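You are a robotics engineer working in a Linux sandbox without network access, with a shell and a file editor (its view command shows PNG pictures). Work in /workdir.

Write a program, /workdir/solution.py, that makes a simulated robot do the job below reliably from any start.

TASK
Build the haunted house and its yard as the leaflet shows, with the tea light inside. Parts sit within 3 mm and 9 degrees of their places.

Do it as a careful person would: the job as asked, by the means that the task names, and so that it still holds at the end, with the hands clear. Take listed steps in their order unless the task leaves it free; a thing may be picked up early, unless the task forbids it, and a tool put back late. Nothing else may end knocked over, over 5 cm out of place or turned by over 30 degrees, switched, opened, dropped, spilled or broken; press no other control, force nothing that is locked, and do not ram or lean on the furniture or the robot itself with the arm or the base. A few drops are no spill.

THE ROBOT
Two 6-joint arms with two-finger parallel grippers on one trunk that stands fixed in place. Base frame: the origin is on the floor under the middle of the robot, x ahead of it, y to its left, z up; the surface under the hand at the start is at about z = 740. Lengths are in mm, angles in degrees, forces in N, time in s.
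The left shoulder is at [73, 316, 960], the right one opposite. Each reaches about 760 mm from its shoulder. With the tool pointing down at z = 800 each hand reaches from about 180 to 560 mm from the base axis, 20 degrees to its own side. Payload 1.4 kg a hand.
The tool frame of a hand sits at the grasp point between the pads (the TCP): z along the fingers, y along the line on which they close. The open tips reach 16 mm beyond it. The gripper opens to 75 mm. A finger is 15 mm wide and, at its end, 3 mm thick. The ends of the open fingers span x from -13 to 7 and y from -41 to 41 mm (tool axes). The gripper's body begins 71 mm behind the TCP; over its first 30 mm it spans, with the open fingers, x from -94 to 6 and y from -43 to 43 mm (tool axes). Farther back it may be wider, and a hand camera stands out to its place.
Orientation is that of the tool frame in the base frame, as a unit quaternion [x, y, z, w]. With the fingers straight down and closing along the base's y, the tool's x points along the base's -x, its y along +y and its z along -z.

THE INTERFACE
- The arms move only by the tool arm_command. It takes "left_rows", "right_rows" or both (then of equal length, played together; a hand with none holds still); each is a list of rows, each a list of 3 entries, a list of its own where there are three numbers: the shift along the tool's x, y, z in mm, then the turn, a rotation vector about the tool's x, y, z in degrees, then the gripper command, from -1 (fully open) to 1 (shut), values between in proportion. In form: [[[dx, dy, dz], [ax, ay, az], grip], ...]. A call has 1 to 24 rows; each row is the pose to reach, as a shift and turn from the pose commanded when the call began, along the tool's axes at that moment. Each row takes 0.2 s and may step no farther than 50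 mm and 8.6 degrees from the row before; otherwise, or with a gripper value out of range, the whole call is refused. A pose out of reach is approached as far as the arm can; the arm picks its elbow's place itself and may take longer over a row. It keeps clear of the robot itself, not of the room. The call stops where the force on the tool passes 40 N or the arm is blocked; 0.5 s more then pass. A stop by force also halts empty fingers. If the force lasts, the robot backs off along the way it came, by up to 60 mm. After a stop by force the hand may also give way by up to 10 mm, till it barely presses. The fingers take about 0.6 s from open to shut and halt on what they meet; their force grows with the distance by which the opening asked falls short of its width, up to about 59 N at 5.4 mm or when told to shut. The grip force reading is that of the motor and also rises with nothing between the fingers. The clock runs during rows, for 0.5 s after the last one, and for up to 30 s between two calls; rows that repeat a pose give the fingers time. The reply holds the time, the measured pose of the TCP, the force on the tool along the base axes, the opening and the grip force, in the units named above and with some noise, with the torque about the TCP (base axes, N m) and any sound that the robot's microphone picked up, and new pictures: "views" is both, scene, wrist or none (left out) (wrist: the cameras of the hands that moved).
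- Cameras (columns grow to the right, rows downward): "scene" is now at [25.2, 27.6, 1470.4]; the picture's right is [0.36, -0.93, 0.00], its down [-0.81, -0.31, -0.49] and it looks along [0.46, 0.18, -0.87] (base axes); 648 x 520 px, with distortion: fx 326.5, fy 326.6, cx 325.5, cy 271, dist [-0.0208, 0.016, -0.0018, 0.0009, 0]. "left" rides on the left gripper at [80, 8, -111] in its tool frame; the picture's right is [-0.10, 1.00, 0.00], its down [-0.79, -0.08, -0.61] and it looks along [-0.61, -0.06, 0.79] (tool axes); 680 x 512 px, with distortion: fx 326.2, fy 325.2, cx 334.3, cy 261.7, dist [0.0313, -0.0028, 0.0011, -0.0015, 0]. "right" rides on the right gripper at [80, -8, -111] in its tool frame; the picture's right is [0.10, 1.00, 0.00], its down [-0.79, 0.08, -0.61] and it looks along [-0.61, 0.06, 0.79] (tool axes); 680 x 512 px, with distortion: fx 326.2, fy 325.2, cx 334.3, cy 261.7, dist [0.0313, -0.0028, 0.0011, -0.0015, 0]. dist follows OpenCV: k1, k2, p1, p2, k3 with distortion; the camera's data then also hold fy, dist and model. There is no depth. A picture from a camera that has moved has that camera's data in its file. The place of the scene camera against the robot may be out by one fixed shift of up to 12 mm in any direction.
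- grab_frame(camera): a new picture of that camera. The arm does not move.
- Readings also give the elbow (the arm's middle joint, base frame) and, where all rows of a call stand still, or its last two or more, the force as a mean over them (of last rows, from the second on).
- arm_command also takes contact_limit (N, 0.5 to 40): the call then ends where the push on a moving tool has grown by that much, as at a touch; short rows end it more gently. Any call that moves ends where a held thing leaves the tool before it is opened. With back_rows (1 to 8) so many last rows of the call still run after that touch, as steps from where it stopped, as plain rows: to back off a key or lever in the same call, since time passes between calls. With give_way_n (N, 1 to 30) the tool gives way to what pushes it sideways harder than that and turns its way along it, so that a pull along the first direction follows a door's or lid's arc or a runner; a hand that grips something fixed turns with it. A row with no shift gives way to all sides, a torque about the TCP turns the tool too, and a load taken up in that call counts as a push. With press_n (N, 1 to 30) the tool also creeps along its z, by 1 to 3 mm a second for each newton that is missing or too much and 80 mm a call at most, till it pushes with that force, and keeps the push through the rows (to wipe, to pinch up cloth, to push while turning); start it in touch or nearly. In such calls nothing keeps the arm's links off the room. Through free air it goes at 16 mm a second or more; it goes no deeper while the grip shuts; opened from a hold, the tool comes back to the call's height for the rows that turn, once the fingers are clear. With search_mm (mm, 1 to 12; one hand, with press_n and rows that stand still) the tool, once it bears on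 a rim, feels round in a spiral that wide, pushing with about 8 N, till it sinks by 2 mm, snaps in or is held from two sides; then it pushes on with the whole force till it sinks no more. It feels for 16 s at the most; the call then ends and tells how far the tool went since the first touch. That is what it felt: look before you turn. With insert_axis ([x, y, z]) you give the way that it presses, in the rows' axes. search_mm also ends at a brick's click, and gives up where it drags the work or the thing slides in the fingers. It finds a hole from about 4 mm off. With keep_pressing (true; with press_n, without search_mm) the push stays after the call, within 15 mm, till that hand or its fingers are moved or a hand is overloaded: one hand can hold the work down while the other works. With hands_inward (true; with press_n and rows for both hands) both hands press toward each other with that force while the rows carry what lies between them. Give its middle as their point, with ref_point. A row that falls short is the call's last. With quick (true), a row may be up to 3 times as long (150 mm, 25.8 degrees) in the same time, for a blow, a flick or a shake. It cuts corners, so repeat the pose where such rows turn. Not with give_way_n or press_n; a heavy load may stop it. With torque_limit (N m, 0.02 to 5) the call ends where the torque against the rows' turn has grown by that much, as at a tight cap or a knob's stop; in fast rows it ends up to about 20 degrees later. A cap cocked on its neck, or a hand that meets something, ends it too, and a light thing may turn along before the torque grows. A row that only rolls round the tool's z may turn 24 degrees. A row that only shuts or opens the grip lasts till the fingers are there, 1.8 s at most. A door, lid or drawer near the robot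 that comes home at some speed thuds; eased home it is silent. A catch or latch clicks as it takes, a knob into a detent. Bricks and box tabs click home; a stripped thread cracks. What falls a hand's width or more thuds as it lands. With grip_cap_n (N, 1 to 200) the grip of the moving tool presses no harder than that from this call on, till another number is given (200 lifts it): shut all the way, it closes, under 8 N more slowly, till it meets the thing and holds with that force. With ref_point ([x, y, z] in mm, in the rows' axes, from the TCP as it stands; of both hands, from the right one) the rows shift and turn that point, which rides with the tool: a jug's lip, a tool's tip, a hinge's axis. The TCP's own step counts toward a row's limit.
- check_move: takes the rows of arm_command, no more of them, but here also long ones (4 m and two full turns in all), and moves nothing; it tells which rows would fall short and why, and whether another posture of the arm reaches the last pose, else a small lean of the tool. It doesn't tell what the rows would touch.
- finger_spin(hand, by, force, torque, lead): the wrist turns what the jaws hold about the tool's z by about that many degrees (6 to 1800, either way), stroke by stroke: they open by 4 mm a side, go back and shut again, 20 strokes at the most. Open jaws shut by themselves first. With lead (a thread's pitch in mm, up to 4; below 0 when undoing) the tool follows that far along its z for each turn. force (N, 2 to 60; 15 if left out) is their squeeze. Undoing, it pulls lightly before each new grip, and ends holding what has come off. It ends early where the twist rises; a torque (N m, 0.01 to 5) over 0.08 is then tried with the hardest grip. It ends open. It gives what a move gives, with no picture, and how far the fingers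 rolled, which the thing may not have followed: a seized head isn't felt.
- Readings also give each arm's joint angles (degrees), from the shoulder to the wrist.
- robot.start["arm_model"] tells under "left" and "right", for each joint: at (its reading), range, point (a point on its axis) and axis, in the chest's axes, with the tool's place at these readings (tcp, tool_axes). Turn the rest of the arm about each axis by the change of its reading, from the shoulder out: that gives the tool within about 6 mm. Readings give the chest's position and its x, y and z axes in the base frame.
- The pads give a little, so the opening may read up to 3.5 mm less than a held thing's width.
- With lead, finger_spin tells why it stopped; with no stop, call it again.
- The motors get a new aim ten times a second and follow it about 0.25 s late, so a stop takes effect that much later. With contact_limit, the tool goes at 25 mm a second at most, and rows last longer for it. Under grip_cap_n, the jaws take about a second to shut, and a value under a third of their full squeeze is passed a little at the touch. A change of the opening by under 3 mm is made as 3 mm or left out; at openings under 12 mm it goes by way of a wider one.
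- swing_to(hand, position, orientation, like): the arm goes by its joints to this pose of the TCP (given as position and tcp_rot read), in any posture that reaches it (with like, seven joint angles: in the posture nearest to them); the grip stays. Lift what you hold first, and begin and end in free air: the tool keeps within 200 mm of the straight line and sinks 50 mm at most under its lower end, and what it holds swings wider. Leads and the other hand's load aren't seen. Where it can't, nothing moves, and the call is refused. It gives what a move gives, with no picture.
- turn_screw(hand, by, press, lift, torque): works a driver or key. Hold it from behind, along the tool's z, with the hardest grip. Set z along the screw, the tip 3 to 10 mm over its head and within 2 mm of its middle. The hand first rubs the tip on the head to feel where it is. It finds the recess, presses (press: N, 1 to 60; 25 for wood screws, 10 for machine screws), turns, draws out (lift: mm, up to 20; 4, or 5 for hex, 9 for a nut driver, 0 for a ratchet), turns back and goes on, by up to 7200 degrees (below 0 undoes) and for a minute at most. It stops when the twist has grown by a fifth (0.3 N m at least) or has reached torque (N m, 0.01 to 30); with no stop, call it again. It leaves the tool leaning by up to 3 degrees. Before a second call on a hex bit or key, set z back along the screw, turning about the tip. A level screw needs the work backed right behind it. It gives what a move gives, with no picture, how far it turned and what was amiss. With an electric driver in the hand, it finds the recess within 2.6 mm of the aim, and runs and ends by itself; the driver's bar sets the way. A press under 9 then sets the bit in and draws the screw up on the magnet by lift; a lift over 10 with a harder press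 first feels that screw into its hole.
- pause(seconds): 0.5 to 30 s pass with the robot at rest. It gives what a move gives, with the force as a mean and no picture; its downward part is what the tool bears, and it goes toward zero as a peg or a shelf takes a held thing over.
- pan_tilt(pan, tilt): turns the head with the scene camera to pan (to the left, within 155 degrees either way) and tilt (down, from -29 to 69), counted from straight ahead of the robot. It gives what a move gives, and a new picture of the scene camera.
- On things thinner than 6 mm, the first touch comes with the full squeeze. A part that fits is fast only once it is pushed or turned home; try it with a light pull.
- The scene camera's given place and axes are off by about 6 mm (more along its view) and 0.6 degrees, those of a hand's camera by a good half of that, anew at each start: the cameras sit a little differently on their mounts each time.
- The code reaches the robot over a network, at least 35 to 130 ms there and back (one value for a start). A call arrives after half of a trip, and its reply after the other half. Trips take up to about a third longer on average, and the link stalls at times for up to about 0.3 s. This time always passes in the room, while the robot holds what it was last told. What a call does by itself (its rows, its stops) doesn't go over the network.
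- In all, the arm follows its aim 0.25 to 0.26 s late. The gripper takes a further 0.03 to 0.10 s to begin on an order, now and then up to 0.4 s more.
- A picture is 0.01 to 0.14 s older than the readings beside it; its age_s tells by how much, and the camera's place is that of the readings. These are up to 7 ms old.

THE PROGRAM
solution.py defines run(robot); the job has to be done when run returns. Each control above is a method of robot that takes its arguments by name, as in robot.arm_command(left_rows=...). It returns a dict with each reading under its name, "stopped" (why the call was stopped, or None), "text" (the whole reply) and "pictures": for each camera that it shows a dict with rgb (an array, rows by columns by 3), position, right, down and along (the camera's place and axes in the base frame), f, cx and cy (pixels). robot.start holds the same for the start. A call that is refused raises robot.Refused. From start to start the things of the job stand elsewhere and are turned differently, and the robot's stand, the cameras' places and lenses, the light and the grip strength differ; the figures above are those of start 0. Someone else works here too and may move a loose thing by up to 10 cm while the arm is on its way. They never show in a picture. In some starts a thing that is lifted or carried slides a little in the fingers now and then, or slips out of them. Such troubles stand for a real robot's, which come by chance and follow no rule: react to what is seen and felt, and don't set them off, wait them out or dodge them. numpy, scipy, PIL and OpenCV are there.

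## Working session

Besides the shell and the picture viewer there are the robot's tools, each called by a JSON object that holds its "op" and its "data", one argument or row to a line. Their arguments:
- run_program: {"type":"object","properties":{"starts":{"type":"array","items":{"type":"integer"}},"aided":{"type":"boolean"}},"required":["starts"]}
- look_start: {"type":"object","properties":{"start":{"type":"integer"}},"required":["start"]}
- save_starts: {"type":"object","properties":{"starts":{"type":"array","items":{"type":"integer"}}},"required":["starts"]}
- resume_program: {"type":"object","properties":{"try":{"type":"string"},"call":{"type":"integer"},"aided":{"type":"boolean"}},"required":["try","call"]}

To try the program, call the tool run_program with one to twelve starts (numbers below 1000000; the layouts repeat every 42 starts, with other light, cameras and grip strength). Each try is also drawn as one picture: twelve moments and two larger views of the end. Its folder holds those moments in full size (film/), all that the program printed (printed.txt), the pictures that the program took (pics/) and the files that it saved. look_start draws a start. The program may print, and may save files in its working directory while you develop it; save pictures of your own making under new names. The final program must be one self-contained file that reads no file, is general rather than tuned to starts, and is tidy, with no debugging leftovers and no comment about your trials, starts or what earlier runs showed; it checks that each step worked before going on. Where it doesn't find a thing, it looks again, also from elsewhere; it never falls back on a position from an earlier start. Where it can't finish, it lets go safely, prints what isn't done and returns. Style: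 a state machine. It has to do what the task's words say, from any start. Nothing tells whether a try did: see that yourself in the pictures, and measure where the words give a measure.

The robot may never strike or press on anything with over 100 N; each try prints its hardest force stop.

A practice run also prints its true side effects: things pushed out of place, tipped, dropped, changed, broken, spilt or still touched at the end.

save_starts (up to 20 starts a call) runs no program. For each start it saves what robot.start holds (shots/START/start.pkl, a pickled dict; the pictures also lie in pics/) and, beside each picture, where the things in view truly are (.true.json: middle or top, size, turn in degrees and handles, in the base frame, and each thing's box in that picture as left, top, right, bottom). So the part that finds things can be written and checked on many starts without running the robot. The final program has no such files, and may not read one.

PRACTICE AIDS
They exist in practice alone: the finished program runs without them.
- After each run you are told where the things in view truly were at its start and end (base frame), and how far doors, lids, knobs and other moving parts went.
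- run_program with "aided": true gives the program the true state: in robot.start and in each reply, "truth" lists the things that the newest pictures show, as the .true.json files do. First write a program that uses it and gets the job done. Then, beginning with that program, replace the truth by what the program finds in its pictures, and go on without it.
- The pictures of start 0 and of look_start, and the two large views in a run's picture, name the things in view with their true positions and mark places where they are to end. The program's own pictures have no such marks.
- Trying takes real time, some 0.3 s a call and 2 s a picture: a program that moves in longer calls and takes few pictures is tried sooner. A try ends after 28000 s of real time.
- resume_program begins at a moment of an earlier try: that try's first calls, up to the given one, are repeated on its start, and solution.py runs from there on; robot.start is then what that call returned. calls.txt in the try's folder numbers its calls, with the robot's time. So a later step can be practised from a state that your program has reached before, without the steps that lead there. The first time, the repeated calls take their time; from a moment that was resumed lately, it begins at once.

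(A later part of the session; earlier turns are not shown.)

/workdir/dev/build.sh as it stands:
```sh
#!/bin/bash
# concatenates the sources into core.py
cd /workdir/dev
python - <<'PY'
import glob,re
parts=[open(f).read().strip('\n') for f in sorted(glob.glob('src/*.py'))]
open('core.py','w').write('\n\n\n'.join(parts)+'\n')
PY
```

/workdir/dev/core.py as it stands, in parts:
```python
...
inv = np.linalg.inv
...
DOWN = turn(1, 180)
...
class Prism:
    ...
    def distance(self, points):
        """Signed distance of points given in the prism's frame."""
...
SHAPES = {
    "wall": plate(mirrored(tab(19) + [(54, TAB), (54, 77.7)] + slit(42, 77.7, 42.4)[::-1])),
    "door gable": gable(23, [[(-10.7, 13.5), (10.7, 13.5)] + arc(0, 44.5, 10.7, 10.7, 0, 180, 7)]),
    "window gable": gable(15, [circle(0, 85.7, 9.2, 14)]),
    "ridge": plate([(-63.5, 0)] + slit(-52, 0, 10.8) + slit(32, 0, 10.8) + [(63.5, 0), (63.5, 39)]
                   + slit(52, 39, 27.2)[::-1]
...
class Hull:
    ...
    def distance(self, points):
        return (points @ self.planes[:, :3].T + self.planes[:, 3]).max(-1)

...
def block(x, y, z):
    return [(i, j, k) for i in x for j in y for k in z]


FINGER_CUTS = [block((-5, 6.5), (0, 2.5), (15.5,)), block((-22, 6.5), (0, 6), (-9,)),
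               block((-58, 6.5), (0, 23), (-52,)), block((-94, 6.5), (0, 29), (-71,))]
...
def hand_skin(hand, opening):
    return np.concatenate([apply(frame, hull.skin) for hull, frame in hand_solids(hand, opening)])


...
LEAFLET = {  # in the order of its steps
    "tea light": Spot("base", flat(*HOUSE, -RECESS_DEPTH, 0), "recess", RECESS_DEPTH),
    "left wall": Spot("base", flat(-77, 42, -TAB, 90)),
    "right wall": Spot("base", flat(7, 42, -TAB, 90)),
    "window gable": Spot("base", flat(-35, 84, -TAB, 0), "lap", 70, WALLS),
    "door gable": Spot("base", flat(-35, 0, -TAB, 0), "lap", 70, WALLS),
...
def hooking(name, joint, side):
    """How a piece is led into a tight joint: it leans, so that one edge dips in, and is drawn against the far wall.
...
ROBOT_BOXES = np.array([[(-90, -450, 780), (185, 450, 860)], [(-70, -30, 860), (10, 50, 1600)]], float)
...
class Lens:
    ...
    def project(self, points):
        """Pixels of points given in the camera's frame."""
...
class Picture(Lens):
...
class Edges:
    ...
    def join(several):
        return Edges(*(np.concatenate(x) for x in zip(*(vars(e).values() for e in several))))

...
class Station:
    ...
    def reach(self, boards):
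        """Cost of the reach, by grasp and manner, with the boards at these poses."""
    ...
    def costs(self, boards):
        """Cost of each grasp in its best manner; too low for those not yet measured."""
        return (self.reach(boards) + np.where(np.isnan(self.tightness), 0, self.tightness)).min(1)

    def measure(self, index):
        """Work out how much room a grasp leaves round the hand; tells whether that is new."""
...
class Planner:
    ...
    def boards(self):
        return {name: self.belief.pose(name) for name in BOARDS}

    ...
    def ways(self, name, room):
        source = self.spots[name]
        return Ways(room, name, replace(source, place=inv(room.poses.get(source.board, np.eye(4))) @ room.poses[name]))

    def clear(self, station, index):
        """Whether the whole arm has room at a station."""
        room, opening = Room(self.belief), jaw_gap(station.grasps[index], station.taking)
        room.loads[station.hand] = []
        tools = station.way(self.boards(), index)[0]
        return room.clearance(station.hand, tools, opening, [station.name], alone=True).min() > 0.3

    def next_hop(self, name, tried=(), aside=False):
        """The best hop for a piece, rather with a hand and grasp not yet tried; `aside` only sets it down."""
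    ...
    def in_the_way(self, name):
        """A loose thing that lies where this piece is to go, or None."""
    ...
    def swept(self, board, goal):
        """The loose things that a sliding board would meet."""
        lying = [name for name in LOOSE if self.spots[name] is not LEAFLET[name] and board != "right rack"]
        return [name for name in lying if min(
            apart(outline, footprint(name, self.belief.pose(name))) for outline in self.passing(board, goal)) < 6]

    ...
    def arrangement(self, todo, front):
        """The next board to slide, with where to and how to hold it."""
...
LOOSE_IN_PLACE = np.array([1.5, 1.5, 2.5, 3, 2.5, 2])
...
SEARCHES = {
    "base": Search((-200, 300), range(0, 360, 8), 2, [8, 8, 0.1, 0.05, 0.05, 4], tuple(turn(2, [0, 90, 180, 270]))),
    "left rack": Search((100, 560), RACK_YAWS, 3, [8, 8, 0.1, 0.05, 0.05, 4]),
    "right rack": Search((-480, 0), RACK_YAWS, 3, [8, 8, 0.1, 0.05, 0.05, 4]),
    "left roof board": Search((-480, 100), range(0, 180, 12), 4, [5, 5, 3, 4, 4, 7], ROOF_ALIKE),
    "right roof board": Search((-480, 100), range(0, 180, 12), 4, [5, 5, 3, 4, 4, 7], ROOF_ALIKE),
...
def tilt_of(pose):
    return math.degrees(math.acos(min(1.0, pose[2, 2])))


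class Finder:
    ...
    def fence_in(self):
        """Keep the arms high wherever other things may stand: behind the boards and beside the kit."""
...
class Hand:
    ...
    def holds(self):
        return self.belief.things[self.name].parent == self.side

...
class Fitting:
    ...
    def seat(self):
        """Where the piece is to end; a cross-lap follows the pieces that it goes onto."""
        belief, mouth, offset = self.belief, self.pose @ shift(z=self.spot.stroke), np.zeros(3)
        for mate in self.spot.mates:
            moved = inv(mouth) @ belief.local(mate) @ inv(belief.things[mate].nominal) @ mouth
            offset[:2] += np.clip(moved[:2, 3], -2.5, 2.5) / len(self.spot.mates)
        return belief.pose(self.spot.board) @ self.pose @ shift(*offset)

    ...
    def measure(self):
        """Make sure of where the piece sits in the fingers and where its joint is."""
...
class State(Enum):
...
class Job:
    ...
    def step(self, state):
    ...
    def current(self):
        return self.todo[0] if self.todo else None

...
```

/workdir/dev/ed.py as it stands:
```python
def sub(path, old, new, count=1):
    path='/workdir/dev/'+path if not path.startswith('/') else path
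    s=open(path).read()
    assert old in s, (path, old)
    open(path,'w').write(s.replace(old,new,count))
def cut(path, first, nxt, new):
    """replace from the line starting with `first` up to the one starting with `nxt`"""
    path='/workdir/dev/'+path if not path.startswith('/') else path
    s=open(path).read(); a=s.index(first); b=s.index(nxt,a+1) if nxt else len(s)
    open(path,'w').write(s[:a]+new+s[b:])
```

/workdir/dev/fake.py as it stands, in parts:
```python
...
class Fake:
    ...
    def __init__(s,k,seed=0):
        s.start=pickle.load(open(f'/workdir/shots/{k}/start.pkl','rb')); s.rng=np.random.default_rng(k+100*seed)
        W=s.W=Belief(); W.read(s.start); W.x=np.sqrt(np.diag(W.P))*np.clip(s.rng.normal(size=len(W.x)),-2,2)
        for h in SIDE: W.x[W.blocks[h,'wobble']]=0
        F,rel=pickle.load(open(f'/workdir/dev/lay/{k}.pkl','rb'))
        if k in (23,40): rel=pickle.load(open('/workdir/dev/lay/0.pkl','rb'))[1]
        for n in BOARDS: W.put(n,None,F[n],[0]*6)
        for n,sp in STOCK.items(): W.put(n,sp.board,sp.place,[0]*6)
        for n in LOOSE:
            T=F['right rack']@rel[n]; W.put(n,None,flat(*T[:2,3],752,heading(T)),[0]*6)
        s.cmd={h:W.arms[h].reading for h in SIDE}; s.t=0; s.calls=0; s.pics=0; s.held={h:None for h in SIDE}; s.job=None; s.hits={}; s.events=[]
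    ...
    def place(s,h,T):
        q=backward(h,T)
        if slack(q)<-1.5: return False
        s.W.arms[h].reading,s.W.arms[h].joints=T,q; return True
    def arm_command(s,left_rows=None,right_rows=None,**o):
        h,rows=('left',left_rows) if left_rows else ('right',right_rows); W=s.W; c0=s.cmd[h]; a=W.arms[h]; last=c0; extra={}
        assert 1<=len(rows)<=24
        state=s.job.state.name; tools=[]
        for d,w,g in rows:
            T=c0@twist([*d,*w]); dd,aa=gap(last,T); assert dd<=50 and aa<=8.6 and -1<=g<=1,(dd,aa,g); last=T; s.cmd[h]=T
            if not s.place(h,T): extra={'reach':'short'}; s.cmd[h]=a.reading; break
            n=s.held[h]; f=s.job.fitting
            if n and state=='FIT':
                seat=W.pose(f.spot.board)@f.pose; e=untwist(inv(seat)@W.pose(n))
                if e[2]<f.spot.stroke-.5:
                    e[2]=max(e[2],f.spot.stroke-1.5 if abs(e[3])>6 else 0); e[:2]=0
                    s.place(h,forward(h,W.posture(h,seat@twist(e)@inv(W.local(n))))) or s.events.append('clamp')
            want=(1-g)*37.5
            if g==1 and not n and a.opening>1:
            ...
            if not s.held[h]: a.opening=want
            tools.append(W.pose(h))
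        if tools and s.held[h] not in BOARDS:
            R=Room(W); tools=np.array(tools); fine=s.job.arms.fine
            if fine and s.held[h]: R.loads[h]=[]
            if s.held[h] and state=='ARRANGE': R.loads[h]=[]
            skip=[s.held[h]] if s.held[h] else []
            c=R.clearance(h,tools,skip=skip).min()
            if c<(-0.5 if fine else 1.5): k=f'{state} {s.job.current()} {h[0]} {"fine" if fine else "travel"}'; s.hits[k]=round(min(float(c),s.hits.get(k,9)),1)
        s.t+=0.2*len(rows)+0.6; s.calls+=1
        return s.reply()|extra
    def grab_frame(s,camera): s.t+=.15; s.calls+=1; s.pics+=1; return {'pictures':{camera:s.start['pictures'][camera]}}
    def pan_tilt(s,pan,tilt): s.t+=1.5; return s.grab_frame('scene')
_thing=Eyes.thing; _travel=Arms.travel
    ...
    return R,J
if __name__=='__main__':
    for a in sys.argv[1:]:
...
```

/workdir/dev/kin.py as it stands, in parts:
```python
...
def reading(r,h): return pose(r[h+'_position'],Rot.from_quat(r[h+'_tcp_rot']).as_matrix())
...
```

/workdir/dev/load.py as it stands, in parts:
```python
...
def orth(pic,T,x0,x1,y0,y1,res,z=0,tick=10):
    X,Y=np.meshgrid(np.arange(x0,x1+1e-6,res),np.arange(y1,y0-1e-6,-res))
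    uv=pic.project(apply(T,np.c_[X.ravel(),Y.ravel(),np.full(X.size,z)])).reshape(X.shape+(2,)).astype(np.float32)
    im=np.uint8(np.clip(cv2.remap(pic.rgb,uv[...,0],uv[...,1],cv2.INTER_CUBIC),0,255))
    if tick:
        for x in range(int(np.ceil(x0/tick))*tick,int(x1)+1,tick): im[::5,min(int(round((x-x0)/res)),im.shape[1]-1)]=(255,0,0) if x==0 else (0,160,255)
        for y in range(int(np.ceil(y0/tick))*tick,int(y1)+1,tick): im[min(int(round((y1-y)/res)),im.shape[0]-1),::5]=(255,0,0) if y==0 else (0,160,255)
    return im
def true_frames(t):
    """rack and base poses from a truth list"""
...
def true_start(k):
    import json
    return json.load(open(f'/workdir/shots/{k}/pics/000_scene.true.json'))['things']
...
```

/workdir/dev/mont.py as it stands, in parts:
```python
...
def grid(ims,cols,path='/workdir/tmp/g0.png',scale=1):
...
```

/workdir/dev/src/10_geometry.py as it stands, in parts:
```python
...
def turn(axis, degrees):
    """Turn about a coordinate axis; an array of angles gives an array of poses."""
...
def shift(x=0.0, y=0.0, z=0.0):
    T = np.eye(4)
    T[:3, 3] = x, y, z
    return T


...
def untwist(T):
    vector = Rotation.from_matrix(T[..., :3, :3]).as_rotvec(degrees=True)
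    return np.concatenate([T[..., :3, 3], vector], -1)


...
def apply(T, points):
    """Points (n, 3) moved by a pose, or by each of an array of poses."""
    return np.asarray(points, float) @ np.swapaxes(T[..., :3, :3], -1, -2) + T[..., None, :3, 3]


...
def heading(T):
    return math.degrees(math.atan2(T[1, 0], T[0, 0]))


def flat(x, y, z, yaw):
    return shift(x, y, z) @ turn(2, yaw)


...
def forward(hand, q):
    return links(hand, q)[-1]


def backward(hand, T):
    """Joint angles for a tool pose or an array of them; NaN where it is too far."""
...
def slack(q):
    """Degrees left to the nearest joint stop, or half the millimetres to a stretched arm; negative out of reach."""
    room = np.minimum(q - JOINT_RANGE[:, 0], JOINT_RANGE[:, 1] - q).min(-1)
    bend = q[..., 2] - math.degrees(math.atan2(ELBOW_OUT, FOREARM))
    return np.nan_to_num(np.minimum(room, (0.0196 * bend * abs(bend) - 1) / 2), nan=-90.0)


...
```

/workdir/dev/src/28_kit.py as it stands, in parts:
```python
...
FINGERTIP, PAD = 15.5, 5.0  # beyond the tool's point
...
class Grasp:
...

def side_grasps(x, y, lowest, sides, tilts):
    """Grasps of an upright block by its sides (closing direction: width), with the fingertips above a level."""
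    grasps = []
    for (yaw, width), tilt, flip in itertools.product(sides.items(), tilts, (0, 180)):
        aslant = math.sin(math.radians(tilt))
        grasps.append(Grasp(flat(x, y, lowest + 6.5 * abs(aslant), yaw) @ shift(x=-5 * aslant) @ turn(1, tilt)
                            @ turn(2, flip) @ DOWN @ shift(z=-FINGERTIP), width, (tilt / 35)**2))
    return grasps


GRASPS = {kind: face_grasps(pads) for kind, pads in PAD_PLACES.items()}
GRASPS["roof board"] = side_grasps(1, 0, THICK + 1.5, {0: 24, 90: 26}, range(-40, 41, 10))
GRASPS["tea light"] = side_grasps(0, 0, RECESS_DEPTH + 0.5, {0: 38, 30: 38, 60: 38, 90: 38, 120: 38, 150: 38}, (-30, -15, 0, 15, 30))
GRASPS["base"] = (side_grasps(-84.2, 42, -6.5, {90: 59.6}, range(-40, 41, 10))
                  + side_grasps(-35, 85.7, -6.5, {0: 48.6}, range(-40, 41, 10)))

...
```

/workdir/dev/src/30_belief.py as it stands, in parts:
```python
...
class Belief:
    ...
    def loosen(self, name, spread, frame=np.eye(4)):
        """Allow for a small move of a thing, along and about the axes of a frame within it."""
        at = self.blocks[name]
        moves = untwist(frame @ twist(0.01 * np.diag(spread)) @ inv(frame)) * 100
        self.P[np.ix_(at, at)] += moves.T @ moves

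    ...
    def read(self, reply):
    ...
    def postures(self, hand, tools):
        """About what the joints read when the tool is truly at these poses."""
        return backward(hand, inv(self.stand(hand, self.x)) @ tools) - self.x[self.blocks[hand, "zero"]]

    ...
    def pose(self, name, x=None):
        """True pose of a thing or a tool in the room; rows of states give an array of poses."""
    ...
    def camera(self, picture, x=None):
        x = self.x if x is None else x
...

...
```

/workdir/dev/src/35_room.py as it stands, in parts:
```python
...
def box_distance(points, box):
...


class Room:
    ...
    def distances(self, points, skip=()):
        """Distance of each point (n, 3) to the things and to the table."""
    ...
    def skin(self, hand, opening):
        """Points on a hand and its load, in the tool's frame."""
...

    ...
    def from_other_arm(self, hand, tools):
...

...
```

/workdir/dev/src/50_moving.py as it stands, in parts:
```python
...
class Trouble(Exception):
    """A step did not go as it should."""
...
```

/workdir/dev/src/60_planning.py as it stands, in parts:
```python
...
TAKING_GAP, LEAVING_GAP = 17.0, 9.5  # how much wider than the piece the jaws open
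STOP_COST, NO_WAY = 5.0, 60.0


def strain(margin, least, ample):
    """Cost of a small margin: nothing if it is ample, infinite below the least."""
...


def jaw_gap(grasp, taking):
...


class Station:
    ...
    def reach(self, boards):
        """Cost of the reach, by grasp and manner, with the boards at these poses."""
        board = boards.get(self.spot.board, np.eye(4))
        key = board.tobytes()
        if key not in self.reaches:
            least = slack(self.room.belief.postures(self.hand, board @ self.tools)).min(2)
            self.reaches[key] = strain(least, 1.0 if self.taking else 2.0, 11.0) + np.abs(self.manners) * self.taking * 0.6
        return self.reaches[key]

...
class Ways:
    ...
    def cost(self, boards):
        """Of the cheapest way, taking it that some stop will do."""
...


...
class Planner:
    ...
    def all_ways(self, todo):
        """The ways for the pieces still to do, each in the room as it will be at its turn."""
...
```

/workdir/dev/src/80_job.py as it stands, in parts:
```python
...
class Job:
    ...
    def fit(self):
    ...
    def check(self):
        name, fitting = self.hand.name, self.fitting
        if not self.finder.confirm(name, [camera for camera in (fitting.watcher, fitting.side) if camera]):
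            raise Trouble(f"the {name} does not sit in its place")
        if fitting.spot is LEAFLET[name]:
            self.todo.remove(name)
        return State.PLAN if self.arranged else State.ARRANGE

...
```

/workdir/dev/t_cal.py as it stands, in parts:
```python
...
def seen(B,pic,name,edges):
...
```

```bash
cd /workdir/dev && python - <<'E'
from ed import *
cut('fake.py',"            if c<(-0.5 if fine else 1.5)","        s.t+=0.2","""            if c<(-0.5 if fine else 1.5):
                pts=apply(tools,R.skin(h,a.opening)).reshape(-1,3); d={n:R.distances(pts,[m for m in R.poses if m!=n]).min() for n in R.poses if n not in skip+R.loads[h]}
                d['arm']=R.from_other_arm(h,tools).min(); who=min(d,key=d.get)
                k=f'{state} {s.job.current()} {h[0]} {"fine" if fine else "travel"} {who if d[who]<c+1 else "?"}'; s.hits[k]=round(min(float(c),s.hits.get(k,9)),1)
""")
E
cat > f1.py <<'E'
from fake import *
k=int(sys.argv[1]); stop=sys.argv[2]
R=Fake(k); J=R.job=Job(R); state=State.SURVEY
while not (state is State.PLAN and J.current()==stop):
    J.state=state; state=J.step(state)
print(R.hits)
P=J.planner; B=J.belief; boards=P.boards(); ways=P.ways(stop,Room(B))
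print(boards['base'][:3,3], B.pose(stop)[:3,3])
for nm,L in (('src',ways.source),('goal',ways.goal)):
    for s in L:
        r=s.reach(boards).min(1)
        for i in range(len(r)): s.measure(i)
        c=s.costs(boards); ok=[i for i in range(len(r)) if np.isfinite(c[i])]
        print(nm,s.hand,np.isfinite(r).sum(),len(ok),sum(P.clear(s,i) for i in ok))
pickle.dump((B,J.spots),open('/tmp/b.pkl','wb'))
E
python f1.py 0 pumpkin
```

```text
{'ARRANGE tea light l fine base': -5.9, 'FIT tea light l fine base': -4.3, 'PICK left roof board l fine left roof board': -2.0, 'FIT left roof board l fine left roof board': -2.0, 'PICK right roof board r fine right roof board': -1.8, 'FIT right roof board r fine right roof board': -2.0}
[331.43 193.38 751.98] [ 457.66 -210.49  744.02]
src left 6 0 0
src right 44 36 18
goal left 40 10 10
goal right 14 4 4
goal left 40 12 12
goal right 14 4 4
```

```bash
cd /workdir/dev && python - <<'E'
from ed import *
cut('src/28_kit.py','def side_grasps(','GRASPS = {','''def side_grasps(x, y, lowest, sides, tilts):
    """Grasps of an upright block by its sides (closing direction: width), with the fingers above a level."""
    grasps = []
    for (yaw, width), tilt, flip in itertools.product(sides.items(), tilts, (0, 180)):
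        pose = turn(1, tilt) @ turn(2, flip) @ DOWN @ shift(z=3 - FINGERTIP)
        depth = apply(pose, np.concatenate(FINGER_CUTS))[:, 2].min()
        if depth > -7:
            grasps.append(Grasp(flat(x, y, lowest - depth, yaw) @ pose, width, (tilt / 35)**2))
    return grasps


''')
sub('src/28_kit.py','{90: 59.6}, range(-40, 41, 10)','{90: 59.6}, range(-30, 31, 10)')
sub('src/28_kit.py','{0: 48.6}, range(-40, 41, 10)','{0: 48.6}, range(-30, 31, 10)')
sub('src/60_planning.py','''            least = slack(self.room.belief.postures(self.hand, board @ self.tools)).min(2)
            self.reaches[key] = strain(least, 1.0 if self.taking else 2.0, 11.0) + np.abs(self.manners) * self.taking * 0.6
''','''            tools = board @ self.tools
            least = slack(self.room.belief.postures(self.hand, tools)).min(2)
            from_trunk = box_distance(apply(tools, OUTLIERS), ROBOT_BOXES[0]).min((2, 3))
            self.reaches[key] = (strain(least, 1.0 if self.taking else 2.0, 9.0) + strain(from_trunk, 8, 25)
                                 + np.abs(self.manners) * self.taking * 0.6)
''')
sub('src/60_planning.py','STOP_COST, NO_WAY = 5.0, 60.0\n','STOP_COST, NO_WAY = 5.0, 60.0\nOUTLIERS = block((-94, 6), (-46, 46), (-66,)) + block((95,), (-22, 22), (-105,)) + block((-80, -8), (-36, 36), (-170,))\n')
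E
./build.sh
cat > f2.py <<'E'
from fake import *
for kind,G in GRASPS.items():
    bad=[]
    for i,g in enumerate(G):
        pts=apply(g.pose,hand_skin('left',jaw_gap(g,False)))
        d=min(p.distance(apply(inv(p.frame),pts)).min() for p in SHAPES[kind])
        if d<1.2: bad.append((i,round(float(d),1)))
    print(kind,len(G),bad[:20])
k=int(sys.argv[1])
R=Fake(k); J=R.job=Job(R); state=State.SURVEY
while not (state is State.ARRANGE):
    J.state=state; state=J.step(state)
P=J.planner; boards=P.boards(); W=P.all_ways(J.todo); print(boards['base'][:3,3],J.finder.front)
for x in range(0,-200,-30):
  for y in (0,-40):
    b=boards|{'base':shift(x,y)@boards['base']}; c=[w.cost(b) for w in W]; print(x,y,round(sum(c)),' '.join(f'{v:4.1f}' for v in c))
E
python f2.py 0
```

```text
wall 30 []
door gable 60 []
window gable 60 []
ridge 60 []
bat 60 []
forked tree 90 [(66, 1.1), (70, 1.1), (73, 1.1), (76, 1.1), (79, 1.2), (83, 1.1)]
tall tree 60 []
fence 30 []
ghost 90 []
pumpkin 60 []
gravestone 60 []
roof board 36 []
tea light 60 []
base 28 [(0, -5.5), (1, -5.5), (2, -5.5), (3, -5.5), (4, -5.5), (5, -5.5), (6, -5.5), (7, -5.5), (8, -5.5), (9, -5.5), (10, -5.5), (11, -5.5), (12, -5.5), (13, -5.5), (14, -5.5), (15, -5.5), (16, -5.5), (17, -5.5), (18, -5.5), (19, -5.5)]
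[495.78 151.42 751.98] 271.7165963983315
0 0 114  4.6  0.5  0.3 70.0  0.7 11.2  1.4  1.8  1.2 11.9  1.9  2.0  1.4  1.0  0.4  3.1  0.2
0 -40 111  4.6  0.5  0.3 70.0  0.7 11.2  1.2  1.3  1.2 11.8  2.2  2.0  1.4  1.0  0.2  1.7  0.0
-30 0 42  4.6  0.5  0.0  1.6  0.6 11.0  1.2  1.3  1.2 11.2  1.9  2.0  1.4  1.0  0.2  1.7  0.0
-30 -40 40  4.6  0.5  0.0  1.3  0.7 11.1  1.2  1.1  1.2 10.9  1.9  2.0  1.4  1.0  0.2  0.5  0.0
-60 0 31  4.6  0.5  0.0  0.2  0.2 11.0  1.2  1.1  1.2  3.4  1.1  2.0  1.4  1.0  0.2  1.7  0.0
-60 -40 37  4.2  0.5  0.0  0.7  0.4 11.0  1.2  1.0  1.2 10.4  1.3  2.0  1.4  1.0  0.2  0.5  0.0
-90 0 27  4.6  0.5  0.0  0.2  0.2 11.0  1.2  1.0  1.2  0.7  1.0  2.0  1.4  1.0  0.2  0.5  0.0
-90 -40 28  4.1  0.5  0.0  0.2  0.2 11.0  1.2  1.0  1.2  2.4  1.1  2.0  1.4  1.0  0.2  0.5  0.0
-120 0 28  4.6  0.5  0.0  0.2  0.2 11.0  1.2  1.0  1.2  0.5  1.0  2.0  1.5  1.0  0.2  1.7  0.2
-120 -40 28  4.1  0.5  0.0  0.2  0.2 11.0  1.2  1.0  1.2  0.7  1.0  2.0  1.4  1.0  0.2  1.7  0.2
-150 0 90  4.1  0.5  0.0  0.2  0.2  5.2  1.2  1.0  1.2  0.5  1.0  2.0  1.5  1.0  0.2 70.2  0.4
-150 -40 92  4.1  0.5  0.0  0.2  0.2  6.9  1.2  1.0  1.4  0.6  1.0  2.0  1.4  1.0  0.2 70.2  0.4
-180 0 165  4.1  0.4  0.0  0.0  0.2  3.8  1.2  1.0  1.2  0.5  0.9  2.1  8.3  1.0  0.2 70.2 70.0
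-180 -40 162  3.5  0.4  0.0  0.2  0.2  3.9  1.2  1.0  1.4  0.5  1.0  2.1  5.2  1.0  0.2 70.2 70.0
```

```bash
cd /workdir/dev && df -h /workdir | tail -1; rm -f cal.pkl posed.pkl flat.pkl med.pkl; du -sh ../runs ../shots; cat > harness.py <<'E'
"""development only: counts calls, logs fits and steps, saves checkpoints"""
import os; os.environ['OMP_NUM_THREADS']='1'; os.environ['OPENBLAS_NUM_THREADS']='1'
from load import *
import traceback, functools, resource
cv2.setNumThreads(1)
LOG=[None]; NOW=[0.0,0]
def log(*a):
    if LOG[0] is None: LOG[0]=open('log.txt','a',buffering=1)
    print(f'{NOW[0]:6.1f} #{NOW[1]}',*a,file=LOG[0])
core.print=lambda *a:(log('PRINT',*a),print(f'{NOW[0]:.0f}',*a))
def r1(v): return '['+' '.join(f'{x:.1f}' for x in v)+']'
class Counted:
    def __init__(s,robot,n=0): s._r=robot; s.n=n; s.start=robot.start; s.Refused=robot.Refused; s.last=robot.start; s.log=[]; s.seen={}; s.note(robot.start)
    def note(s,r):
        for x in r.get('truth') or []:
            key=(x['name'],*x['centre'],x.get('yaw'),x.get('tilt'))
            if key not in s.seen and NOW[0]>=0: s.seen[key]=1; log('      TRUTH',x['name'],x['centre'],'yaw',x.get('yaw'),'tilt',x.get('tilt'))
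    def __getattr__(s,k):
        f=getattr(s._r,k)
        def g(*a,**kw):
            r=f(*a,**kw); s.n+=1; s.last=r; NOW[:]=r.get('t',NOW[0]),s.n; s.note(r)
            s.log.append((s.n,k,kw,{a:b for a,b in r.items() if a not in('pictures','text')}))
            for key in r:
                if 'sound' in key and r[key]: log('      SOUND',r[key])
            return r
        return g
def save(obj,name):
    class P(pickle.Pickler):
        def persistent_id(s,o): return 'robot' if isinstance(o,Counted) else None
    P(open(name,'wb')).dump(obj)
def restore(name,robot):
    class U(pickle.Unpickler):
        def persistent_load(s,p): return robot
    return U(open(name,'rb')).load()
def wrap(cls,name):
    def deco(g):
        f=getattr(cls,name); setattr(cls,name,lambda self,*a,**k:g(f,self,*a,**k))
    return deco
@wrap(Eyes,'take')
def _(f,self,camera):
    p=f(self,camera); p.n=self.robot.n; p.state=(self.belief.x.copy(),); return p
@wrap(Eyes,'thing')
def _(f,self,picture,name,*a,**k):
    self.label=name
    try: return f(self,picture,name,*a,**k)
    finally: self.label='fingers'
@wrap(Eyes,'match')
def _(f,self,picture,edges,relation,*a,**k):
    T0=relation(self.belief.x); fit=f(self,picture,edges,relation,*a,**k); label=getattr(self,'label','fingers')
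    if fit is not None:
        fit.info=(picture,edges,label,untwist(inv(T0)@fit.pose))
        log(f'        ({picture.camera[0]} {label}: sh {fit.share:.2f} am {fit.amount:.0f} su {fit.surprise:.0f} d {r1(fit.info[3])})')
    return fit
@wrap(Eyes,'accept')
def _(f,self,fit):
    if fit is not None:
        picture,edges,label,d=fit.info; n=getattr(picture,'n',NOW[1])
        log(f'      {picture.camera[0]} {label}: {"ok" if fit else "NO"} sh {fit.share:.2f} am {fit.amount:.0f} su {fit.surprise:.0f} d {r1(d)}')
        picture.marks=getattr(picture,'marks',[])+[(picture.project(apply(fit.pose,edges.points)).astype(np.float32),bool(fit),label)]
        pickle.dump((picture.camera,picture.marks),open(f'fit_{n:04d}.pkl','wb'))
    return f(self,fit)
@wrap(Arms,'play')
def _(f,self,hand,aims,**k):
    try: return f(self,hand,aims,**k)
    finally:
        a=self.belief.arms[hand]; F=JOB[0].fitting; who=sys._getframe(2).f_code.co_name+'<'+sys._getframe(3).f_code.co_name
        extra=''
        if STATE[0] is State.FIT and F.side==hand and F.hand.holds():
            extra='state '+r1(F.state())
            if F.manner:
                edge,draw,_,_=hooking(F.name,F.spot.joint,F.manner); e=apply(inv(F.seat()@shift(z=F.spot.stroke))@self.belief.pose(F.name),[edge])[0]-edge; extra+=' edge '+r1(e*(1,draw,1))
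        log(f'    {hand[0]} {who} rows {len(aims)} lag {r1(self.aims[hand][:3,3]-a.reading[:3,3])} w {a.opening:.1f} F {r1(a.force)} {extra}')
@wrap(Finder,'offset')
def _(f,self,picture,name):
    o=f(self,picture,name); log('    offset',name,None if o is None else r1(o)); return o
JOB=[None]; STATE=[None]
def drive(robot,prepare=None,limit=1e9,resume=None):
    R=Counted(robot); state=State.SURVEY
    if resume: J,state,R.n=restore(resume,R); J.belief.read(robot.start)
    else: J=Job(R)
    JOB[0]=J
    if prepare: state=prepare(J) or state
    try:
        while state is not State.END:
            if state in (State.PLAN,State.ARRANGE,State.CARRY,State.INSPECT): save((J,state,R.n),f'ck_{R.n:04d}.pkl')
            if NOW[0]>limit and state in (State.PLAN,State.RECOVER): state=State.FINISH
            STATE[0]=state; log(state.name,J.current(),f'cpu {time.process_time():.0f}'); new=J.step(state)
            if state in (State.PLAN,State.ARRANGE) and new is State.PICK:
                h=J.hop; log('  hop',h.start.name,h.start.hand,f'grasp {h.index} cost {h.cost:.1f}','to place' if h.end.spot is LEAFLET[h.start.name] else f'to stop {h.end.spot.board} {r1(h.end.spot.place[:2,3])}')
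            if state in (State.SURVEY,State.CALIBRATE,State.ARRANGE):
                for n in SEARCHES: T=J.belief.pose(n); log('  at',n,r1(T[:3,3]),f'yaw {heading(T):.1f} tilt {tilt_of(T):.1f}')
            state=new
    except Exception:
        log(traceback.format_exc()); print(traceback.format_exc()[-600:])
    pickle.dump(R.log,open('calls.pkl','wb'))
    log('end rss',resource.getrusage(resource.RUSAGE_SELF).ru_maxrss//1024,'cpu',time.process_time())
E
cat > show.py <<'E'
"""show.py RUN_DIR_PREFIX n[:x,y,w] ... : the program's pictures with the fitted edges"""
import sys,cv2,glob,pickle,re,numpy as np
from mont import grid
run=sorted(glob.glob(f'/workdir/runs/{sys.argv[1]}'))[-1]
calls=[l.split() for l in open(run+'/calls.txt')]
pics=sorted(glob.glob(run+'/pics/*.png'))
ims=[]
for a in sys.argv[2:]:
    if '=' in a: continue
    n,*crop=a.split(':'); n=int(n)
    try: cam,marks=pickle.load(open(f'{run}/fit_{n:04d}.pkl','rb'))
    except FileNotFoundError: marks=[]
    f=[p for p in pics if int(p.split('/')[-1].split('_')[0])==n][0]
    im=cv2.imread(f)[...,::-1]
    if crop and crop[0]=='a' or (crop and crop[0][0].isalpha()):
        P=np.concatenate([m[0] for m in marks if crop[0]=='a' or crop[0] in m[2]]); c=(P.min(0)+P.max(0))/2; w=int(max(np.ptp(P[:,0]),np.ptp(P[:,1])*4/3)*1.3+70); x,y=int(c[0]-w/2),int(c[1]-w*3/8)
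    elif crop: x,y,w=map(int,crop[0].split(','))
    else: x,y,w=0,0,680
    k=720/w; im=cv2.warpAffine(im,np.array([[k,0,-x*k+(k-1)/2],[0,k,-y*k+(k-1)/2]]),(720,540),flags=cv2.INTER_CUBIC)
    if 'plain=1' not in sys.argv:
      for px,ok,label in marks:
        for u,v in ((px-(x,y))*k+(k-1)/2).round().astype(int):
            if 0<=u<719 and 0<=v<539: im[v:v+2-(k<1.5),u:u+2-(k<1.5)]=(0,255,0) if ok else (255,0,0)
    cv2.putText(im,str(n),(5,20),0,0.7,(255,255,0),2); ims.append(im)
grid(ims,2 if 1<len(ims)<5 else min(3,len(ims)),scale=1 if len(ims)<5 else 0.72)
E
cat mont.py; ls ../runs/015_start4/pics | head -5; python - <<'E'
from ed import *
sub('src/80_job.py','''            raise Trouble(f"the {name} does not sit in its place")''','''            self.belief.loosen(name, LOOSE_IN_PLACE)
            raise Trouble(f"the {name} does not sit in its place")''')
E
./build.sh; (timeout 280 python fake.py 0 13 > /tmp/a.txt 2>&1 & timeout 280 python fake.py 4 6 > /tmp/b.txt 2>&1; wait); cat /tmp/a.txt /tmp/b.txt | uniq -c | cut -c1-600
```

```text
/dev/vda        252G  2.6G   79G   4% /
756M	../runs
194M	../shots
import pickle, numpy as np, sys
from PIL import Image
def pics(run,tag=None):
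    out=[]
    for r in pickle.load(open(f'/workdir/runs/{run}/log.pkl','rb')):
        if tag is None or r.get('tag')==tag:
            for c,p in (r.get('pictures') or {}).items(): out.append((c,p,r))
    return out
def grid(ims,cols,path='/workdir/tmp/g0.png',scale=1):
    h=max(i.shape[0] for i in ims); w=max(i.shape[1] for i in ims); rows=-(-len(ims)//cols)
    g=np.zeros((rows*h,cols*w,3),np.uint8)
    for k,i in enumerate(ims):
        if i.ndim==2: i=np.dstack([i]*3)
        g[k//cols*h:k//cols*h+i.shape[0],k%cols*w:k%cols*w+i.shape[1]]=i
    im=Image.fromarray(g)
    if scale!=1: im=im.resize((int(im.width*scale),int(im.height*scale)),Image.LANCZOS)
    im.save(path)
000_left.json
000_left.png
000_right.json
000_right.png
000_scene.json
      1 fit: the right roof board does not go in
      1 The haunted house and its yard are built.
      1 == 0: t 905 cpu 107 calls 651 pics 164 moved {'base': [-45, -102, -1]} ['stop:ridge', 'ridge:11', 'stop:pumpkin'] hits {'ARRANGE tea light l fine base': -5.8, 'FIT tea light l fine base': -5.9, 'PICK left roof board l fine left roof board': -2.0, 'FIT left roof board l fine left roof board': -2.0, 'PICK right roof board r fine right roof board': -2.0, 'FIT right roof board r fine right roof board': -2.0} {} 
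     42 pick: no free way for the left arm
     11 finish: no free way for the left arm
      1 == 13: t 577 cpu 170 calls 372 pics 86 moved {} [] hits {'FIT tea light r fine base': -4.1, 'PICK left roof board l fine left roof board': -1.2, 'FIT left roof board l fine left roof board': -1.4, 'PICK right roof board r fine right roof board': -1.5, 'FIT right roof board r fine right roof board': -1.7} {} 
      6 plan: no way to take the window gable to its place
      6 plan: no way to take the left fence to its place
      1 Not done: window gable, ridge, bat, left roof board, right roof board, left fence
      1 == 4: t 668 cpu 81 calls 495 pics 129 moved {} ['stop:window gable'] hits {'FIT tea light r fine base': -2.8} {} 
     11 arrange: no way to take the right roof board to its place
      1 Not done: tea light, left wall, right wall, window gable, door gable, ridge, left roof board, right roof board, bat, forked tree, tall tree, pumpkin, ghost, left gravestone, right gravestone, left fence, right fence
      1 == 6: t 63 cpu 122 calls 28 pics 12 moved {} [] hits {} {} 
```

```bash
cd /workdir/dev && python - <<'E'
from ed import *
sub('fake.py',"if not s.place(h,T): extra","qc=backward(h,T); q=np.clip(a.joints,qc-STICTION,qc+STICTION)\n            if slack(qc)<-1.5 or not s.place(h,forward(h,q)): extra")
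E
cat > plan.py <<'E'
"""planning only: pieces are teleported"""
from fake import *
def plan(k,seed=0,show=False):
    R=Fake(k,seed); J=R.job=Job(R); B=J.belief; W=R.W; B.x[:len(W.x)-W.x.size]=B.x[:0]
    for key in B.blocks:
        if isinstance(key,tuple): B.x[B.blocks[key]]=W.x[W.blocks[key]]
    for n in SEARCHES: B.put(n,None,W.pose(n),[1]*6)
    for h in SIDE: B.arms[h].joints=PARKED; B.arms[h].reading=forward(h,PARKED)
    J.finder.fence_in(); P=J.planner; t0=time.process_time(); notes=[]; b0=B.pose('base'); todo=list(J.todo)
    def do(h):
        B.put(h.start.name,h.end.spot.board,h.end.pose,[1]*6); J.spots[h.start.name]=h.end.spot
    def short(n): return ''.join(w[0] for w in n.split()[:-1])+n.split()[-1][:5]
    try:
        for _ in range(8):
            board,goal,hop=P.arrangement(todo,J.finder.front)
            if board is None: break
            if P.swept(board,goal):
                n=P.swept(board,goal)[0]; do(P.next_hop(n,aside=True)); notes.append('aside:'+short(n)); continue
            d=goal[:2,3]-B.pose(board)[:2,3]; notes.append(f'{short(board)}({d[0]:.0f},{d[1]:.0f},{heading(inv(B.pose(board))@goal):.0f};{hop.cost:.0f})'); B.put(board,None,goal,[1]*6); P.slid[board]+=1
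    except Trouble as e: notes.append('FAIL '+str(e))
    t1=time.process_time()
    for name in todo:
        for i in range(4):
            try:
                o=P.in_the_way(name); h=P.next_hop(o or name,aside=bool(o)); do(h)
            except Trouble as e: notes.append('FAIL:'+short(name)); break
            if h.end.spot is LEAFLET[name]:
                if h.cost>5: notes.append(f'{short(name)}={h.cost:.0f}')
                break
            notes.append(('aside:'+short(o)) if o else f'stop:{short(name)}{h.cost:.0f}')
    print(f'{k:2d} base {b0[0,3]:.0f},{b0[1,3]:.0f},{heading(b0):.0f} front {J.finder.front:.0f} cpu {t1-t0:.0f}+{time.process_time()-t1:.0f}',*notes,flush=True)
    return J
if __name__=='__main__':
    for a in sys.argv[1:]: plan(int(a))
E
(timeout 570 python plan.py $(seq 0 2 41) > /tmp/a.txt 2>&1 & timeout 570 python plan.py $(seq 1 2 41) > /tmp/b.txt 2>&1; wait); sort -n /tmp/a.txt /tmp/b.txt
```

```text
 0 base 504,149,-89 front 290 cpu 14+8 base(-90,40,-0;3) stop:ridge11 stop:pumpk5 stop:ghost5
 1 base 390,17,-93 front 162 cpu 10+9 FAIL:ridge stop:lrboard14 stop:lrboard13 stop:lrboard13 stop:lrboard13 FAIL:bat stop:ftree5 stop:ftree5 stop:ftree5 stop:ftree5 FAIL:lfence
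 2 base 486,149,-90 front 263 cpu 19+7 base(-120,0,20;3) FAIL:rrboard stop:ghost8
 3 base 503,67,-86 front 338 cpu 19+10 lrack(-42,-20,8;1) base(-60,-20,-0;2) stop:ftree5 stop:pumpk5 stop:ghost5 rfence=5
 4 base 425,60,-90 front 219 cpu 12+8 stop:ftree5 stop:pumpk5
 5 base 450,129,-177 front 316 cpu 18+30 lrack(-42,0,-8;1) base(-30,0,0;2) FAIL:wgable FAIL:lrboard stop:pumpk6 stop:pumpk6 stop:pumpk6 stop:pumpk6 stop:ghost8 stop:ghost5 stop:ghost5 stop:ghost5 stop:lgrave7 stop:lgrave7 stop:lgrave7 stop:lgrave7 rgrave=5 FAIL:lfence FAIL:rfence
 6 base 425,60,-90 front 225 cpu 13+9 FAIL no way to take the right roof board to its place stop:ftree5 stop:pumpk5
 7 base 406,-34,-88 front 227 cpu 12+9 FAIL no way to take the right roof board to its place FAIL:lrboard stop:ftree5 stop:pumpk5
 8 base 475,10,-90 front 290 cpu 29+6 aside:rrboard base(-60,0,10;2) FAIL:lrboard stop:ftree5
 9 base 478,8,-89 front 276 cpu 20+11 base(-60,20,-0;2) FAIL:lrboard stop:ftree5 stop:pumpk5 stop:ghost5
10 base 525,110,-90 front 328 cpu 18+6 base(-120,0,0;2) wgable=6 stop:pumpk5
11 base 500,45,10 front 323 cpu 16+10 FAIL no way to take the right roof board to its place wgable=5 dgable=6 FAIL:rrboard FAIL:ftree FAIL:pumpk FAIL:lgrave FAIL:rgrave
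12 base 392,64,-95 front 290 cpu 9+14 FAIL:wgable stop:ftree5 stop:pumpk5 ghost=7 stop:lfence5 stop:lfence5 stop:lfence5 stop:lfence5
13 base 383,63,-87 front 215 cpu 11+5 stop:pumpk5 ghost=5
14 base 586,-40,-89 front 369 cpu 10+10 lrack(-42,-20,8;1) rrack(-42,20,-8;1) FAIL:tlight stop:lwall6 stop:lwall6 stop:lwall6 stop:lwall6 FAIL:wgable FAIL:dgable stop:lrboard9 stop:rrboard9 FAIL:bat FAIL:ftree stop:ttree6 stop:ghost6
15 base 389,52,-88 front 282 cpu 9+11 FAIL:wgable stop:lrboard9 stop:ftree5 stop:pumpk5 stop:ghost6 FAIL:lfence
16 base 496,60,-85 front 291 cpu 36+6 aside:rrboard base(-120,0,-20;2) stop:lrboard11 stop:pumpk5
17 base 447,68,-87 front 220 cpu 15+22 ridge=8 stop:ftree5 stop:ftree5 stop:ftree5 stop:ftree5 stop:pumpk5 stop:ghost7 FAIL:lfence
18 base 465,15,10 front 340 cpu 25+8 lrack(-42,0,0;1) base(-60,0,0;2) stop:ghost6 FAIL:lgrave FAIL:rgrave
19 base 457,163,-94 front 286 cpu 9+8 FAIL:wgable stop:ridge10 stop:pumpk5 stop:ghost5
20 base 498,3,-88 front 271 cpu 15+8 base(-30,0,0;3) stop:wgable6 stop:ftree5 stop:pumpk5
21 base 455,167,-89 front 240 cpu 11+7 FAIL:wgable FAIL:ridge stop:pumpk5
22 base 535,162,-92 front 337 cpu 17+12 lrack(-42,0,8;1) base(-120,0,-0;2) stop:tlight8 stop:pumpk5 FAIL:rfence
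23 base 303,15,94 front 190 cpu 6+12 FAIL:tlight FAIL:wgable FAIL:ridge rrboard=5 FAIL:bat stop:pumpk6 FAIL:pumpk FAIL:ghost FAIL:rfence
24 base 443,115,178 front 289 cpu 11+16 FAIL no way to take the left roof board to its place FAIL:lrboard stop:pumpk11 stop:pumpk11 stop:pumpk11 stop:pumpk11 FAIL:ghost lgrave=5 stop:rgrave8 FAIL:lfence stop:rfence11 stop:rfence11 stop:rfence11 stop:rfence11
25 base 383,-49,-5 front 233 cpu 14+25 FAIL no way to take the right roof board to its place stop:rrboard9 FAIL:ftree FAIL:ghost stop:lgrave6 stop:lgrave6 stop:lgrave6 stop:lgrave6 FAIL:rgrave FAIL:lfence
26 base 425,-40,-90 front 232 cpu 12+11 FAIL:lrboard stop:ftree5 stop:pumpk5
27 base 394,65,-90 front 180 cpu 19+4 lrack(-15,20,-8;1) FAIL:ridge FAIL:bat ftree=6
28 base 551,16,-96 front 339 cpu 23+12 lrack(-42,-20,8;1) stop:tlight9 FAIL:wgable stop:dgable7 FAIL:lrboard stop:ftree7 stop:pumpk6 stop:ghost6
29 base 491,109,-95 front 279 cpu 17+9 base(-90,0,0;3) FAIL:rrboard stop:pumpk5 stop:ghost5
30 base 470,119,-89 front 267 cpu 15+14 stop:tlight8 stop:ftree6 stop:pumpk5
31 base 539,-42,4 front 311 cpu 17+14 FAIL no way to take the right roof board to its place stop:dgable15 stop:dgable15 stop:dgable15 stop:dgable15 FAIL:rrboard FAIL:ftree stop:ttree8 stop:ttree8 stop:ttree8 stop:ttree8 FAIL:pumpk FAIL:lgrave FAIL:rgrave aside:rrboard stop:rfence12 stop:rfence12 stop:rfence12 stop:rfence12
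32 base 454,108,-91 front 263 cpu 13+17 FAIL no way to take the left roof board to its place stop:tlight8 FAIL:wgable stop:ridge9 stop:ftree5 stop:pumpk5
33 base 488,5,-91 front 336 cpu 15+10 lrack(-42,-20,-8;1) stop:wgable7 FAIL:lrboard stop:ftree5 stop:pumpk6 stop:ghost6
34 base 471,51,-92 front 267 cpu 19+8 base(-90,20,-0;2) stop:pumpk5 stop:ghost5
35 base 410,11,-81 front 224 cpu 13+6 FAIL:lrboard FAIL:rrboard stop:ftree5
36 base 500,109,-89 front 286 cpu 10+25 FAIL no way to take the right roof board to its place FAIL:wgable stop:ridge10 stop:lrboard8 stop:ftree7 stop:ftree7 stop:ftree7 stop:ftree7 stop:pumpk5 stop:ghost7 FAIL:lfence
37 base 491,167,-87 front 275 cpu 15+7 base(-120,-20,-10;3) stop:pumpk6
38 base 508,-2,-89 front 278 cpu 20+8 base(-90,20,20;3) FAIL:lrboard stop:ftree5
39 base 458,12,-89 front 271 cpu 12+11 FAIL:lrboard stop:ftree5 stop:pumpk5 stop:ghost6
41 base 525,110,-90 front 318 cpu 14+5 base(-120,20,0;3) stop:pumpk5
```

```bash
cd /workdir/dev && cat > o1.py <<'E'
from load import *
ims=[]
for k in map(int,sys.argv[1:]):
    s=pickle.load(open(f'/workdir/shots/{k}/start.pkl','rb')); p=Picture('scene',s['pictures']['scene']); F=true_frames(true_start(k))
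    im=orth(p,inv(p.given)@flat(0,0,740,-90),-800,700,100,1000,3,0,100)
    cv2.putText(im,f"{k} base {F['base'][0,3]:.0f} rack {F['left rack'][0,3]:.0f}",(5,18),0,0.6,(255,255,0),2); ims.append(im)
grid(ims,3)
E
python o1.py 0 12 15 23 5 14 36 1 24 31 18 19
```

```text
(no output)
```

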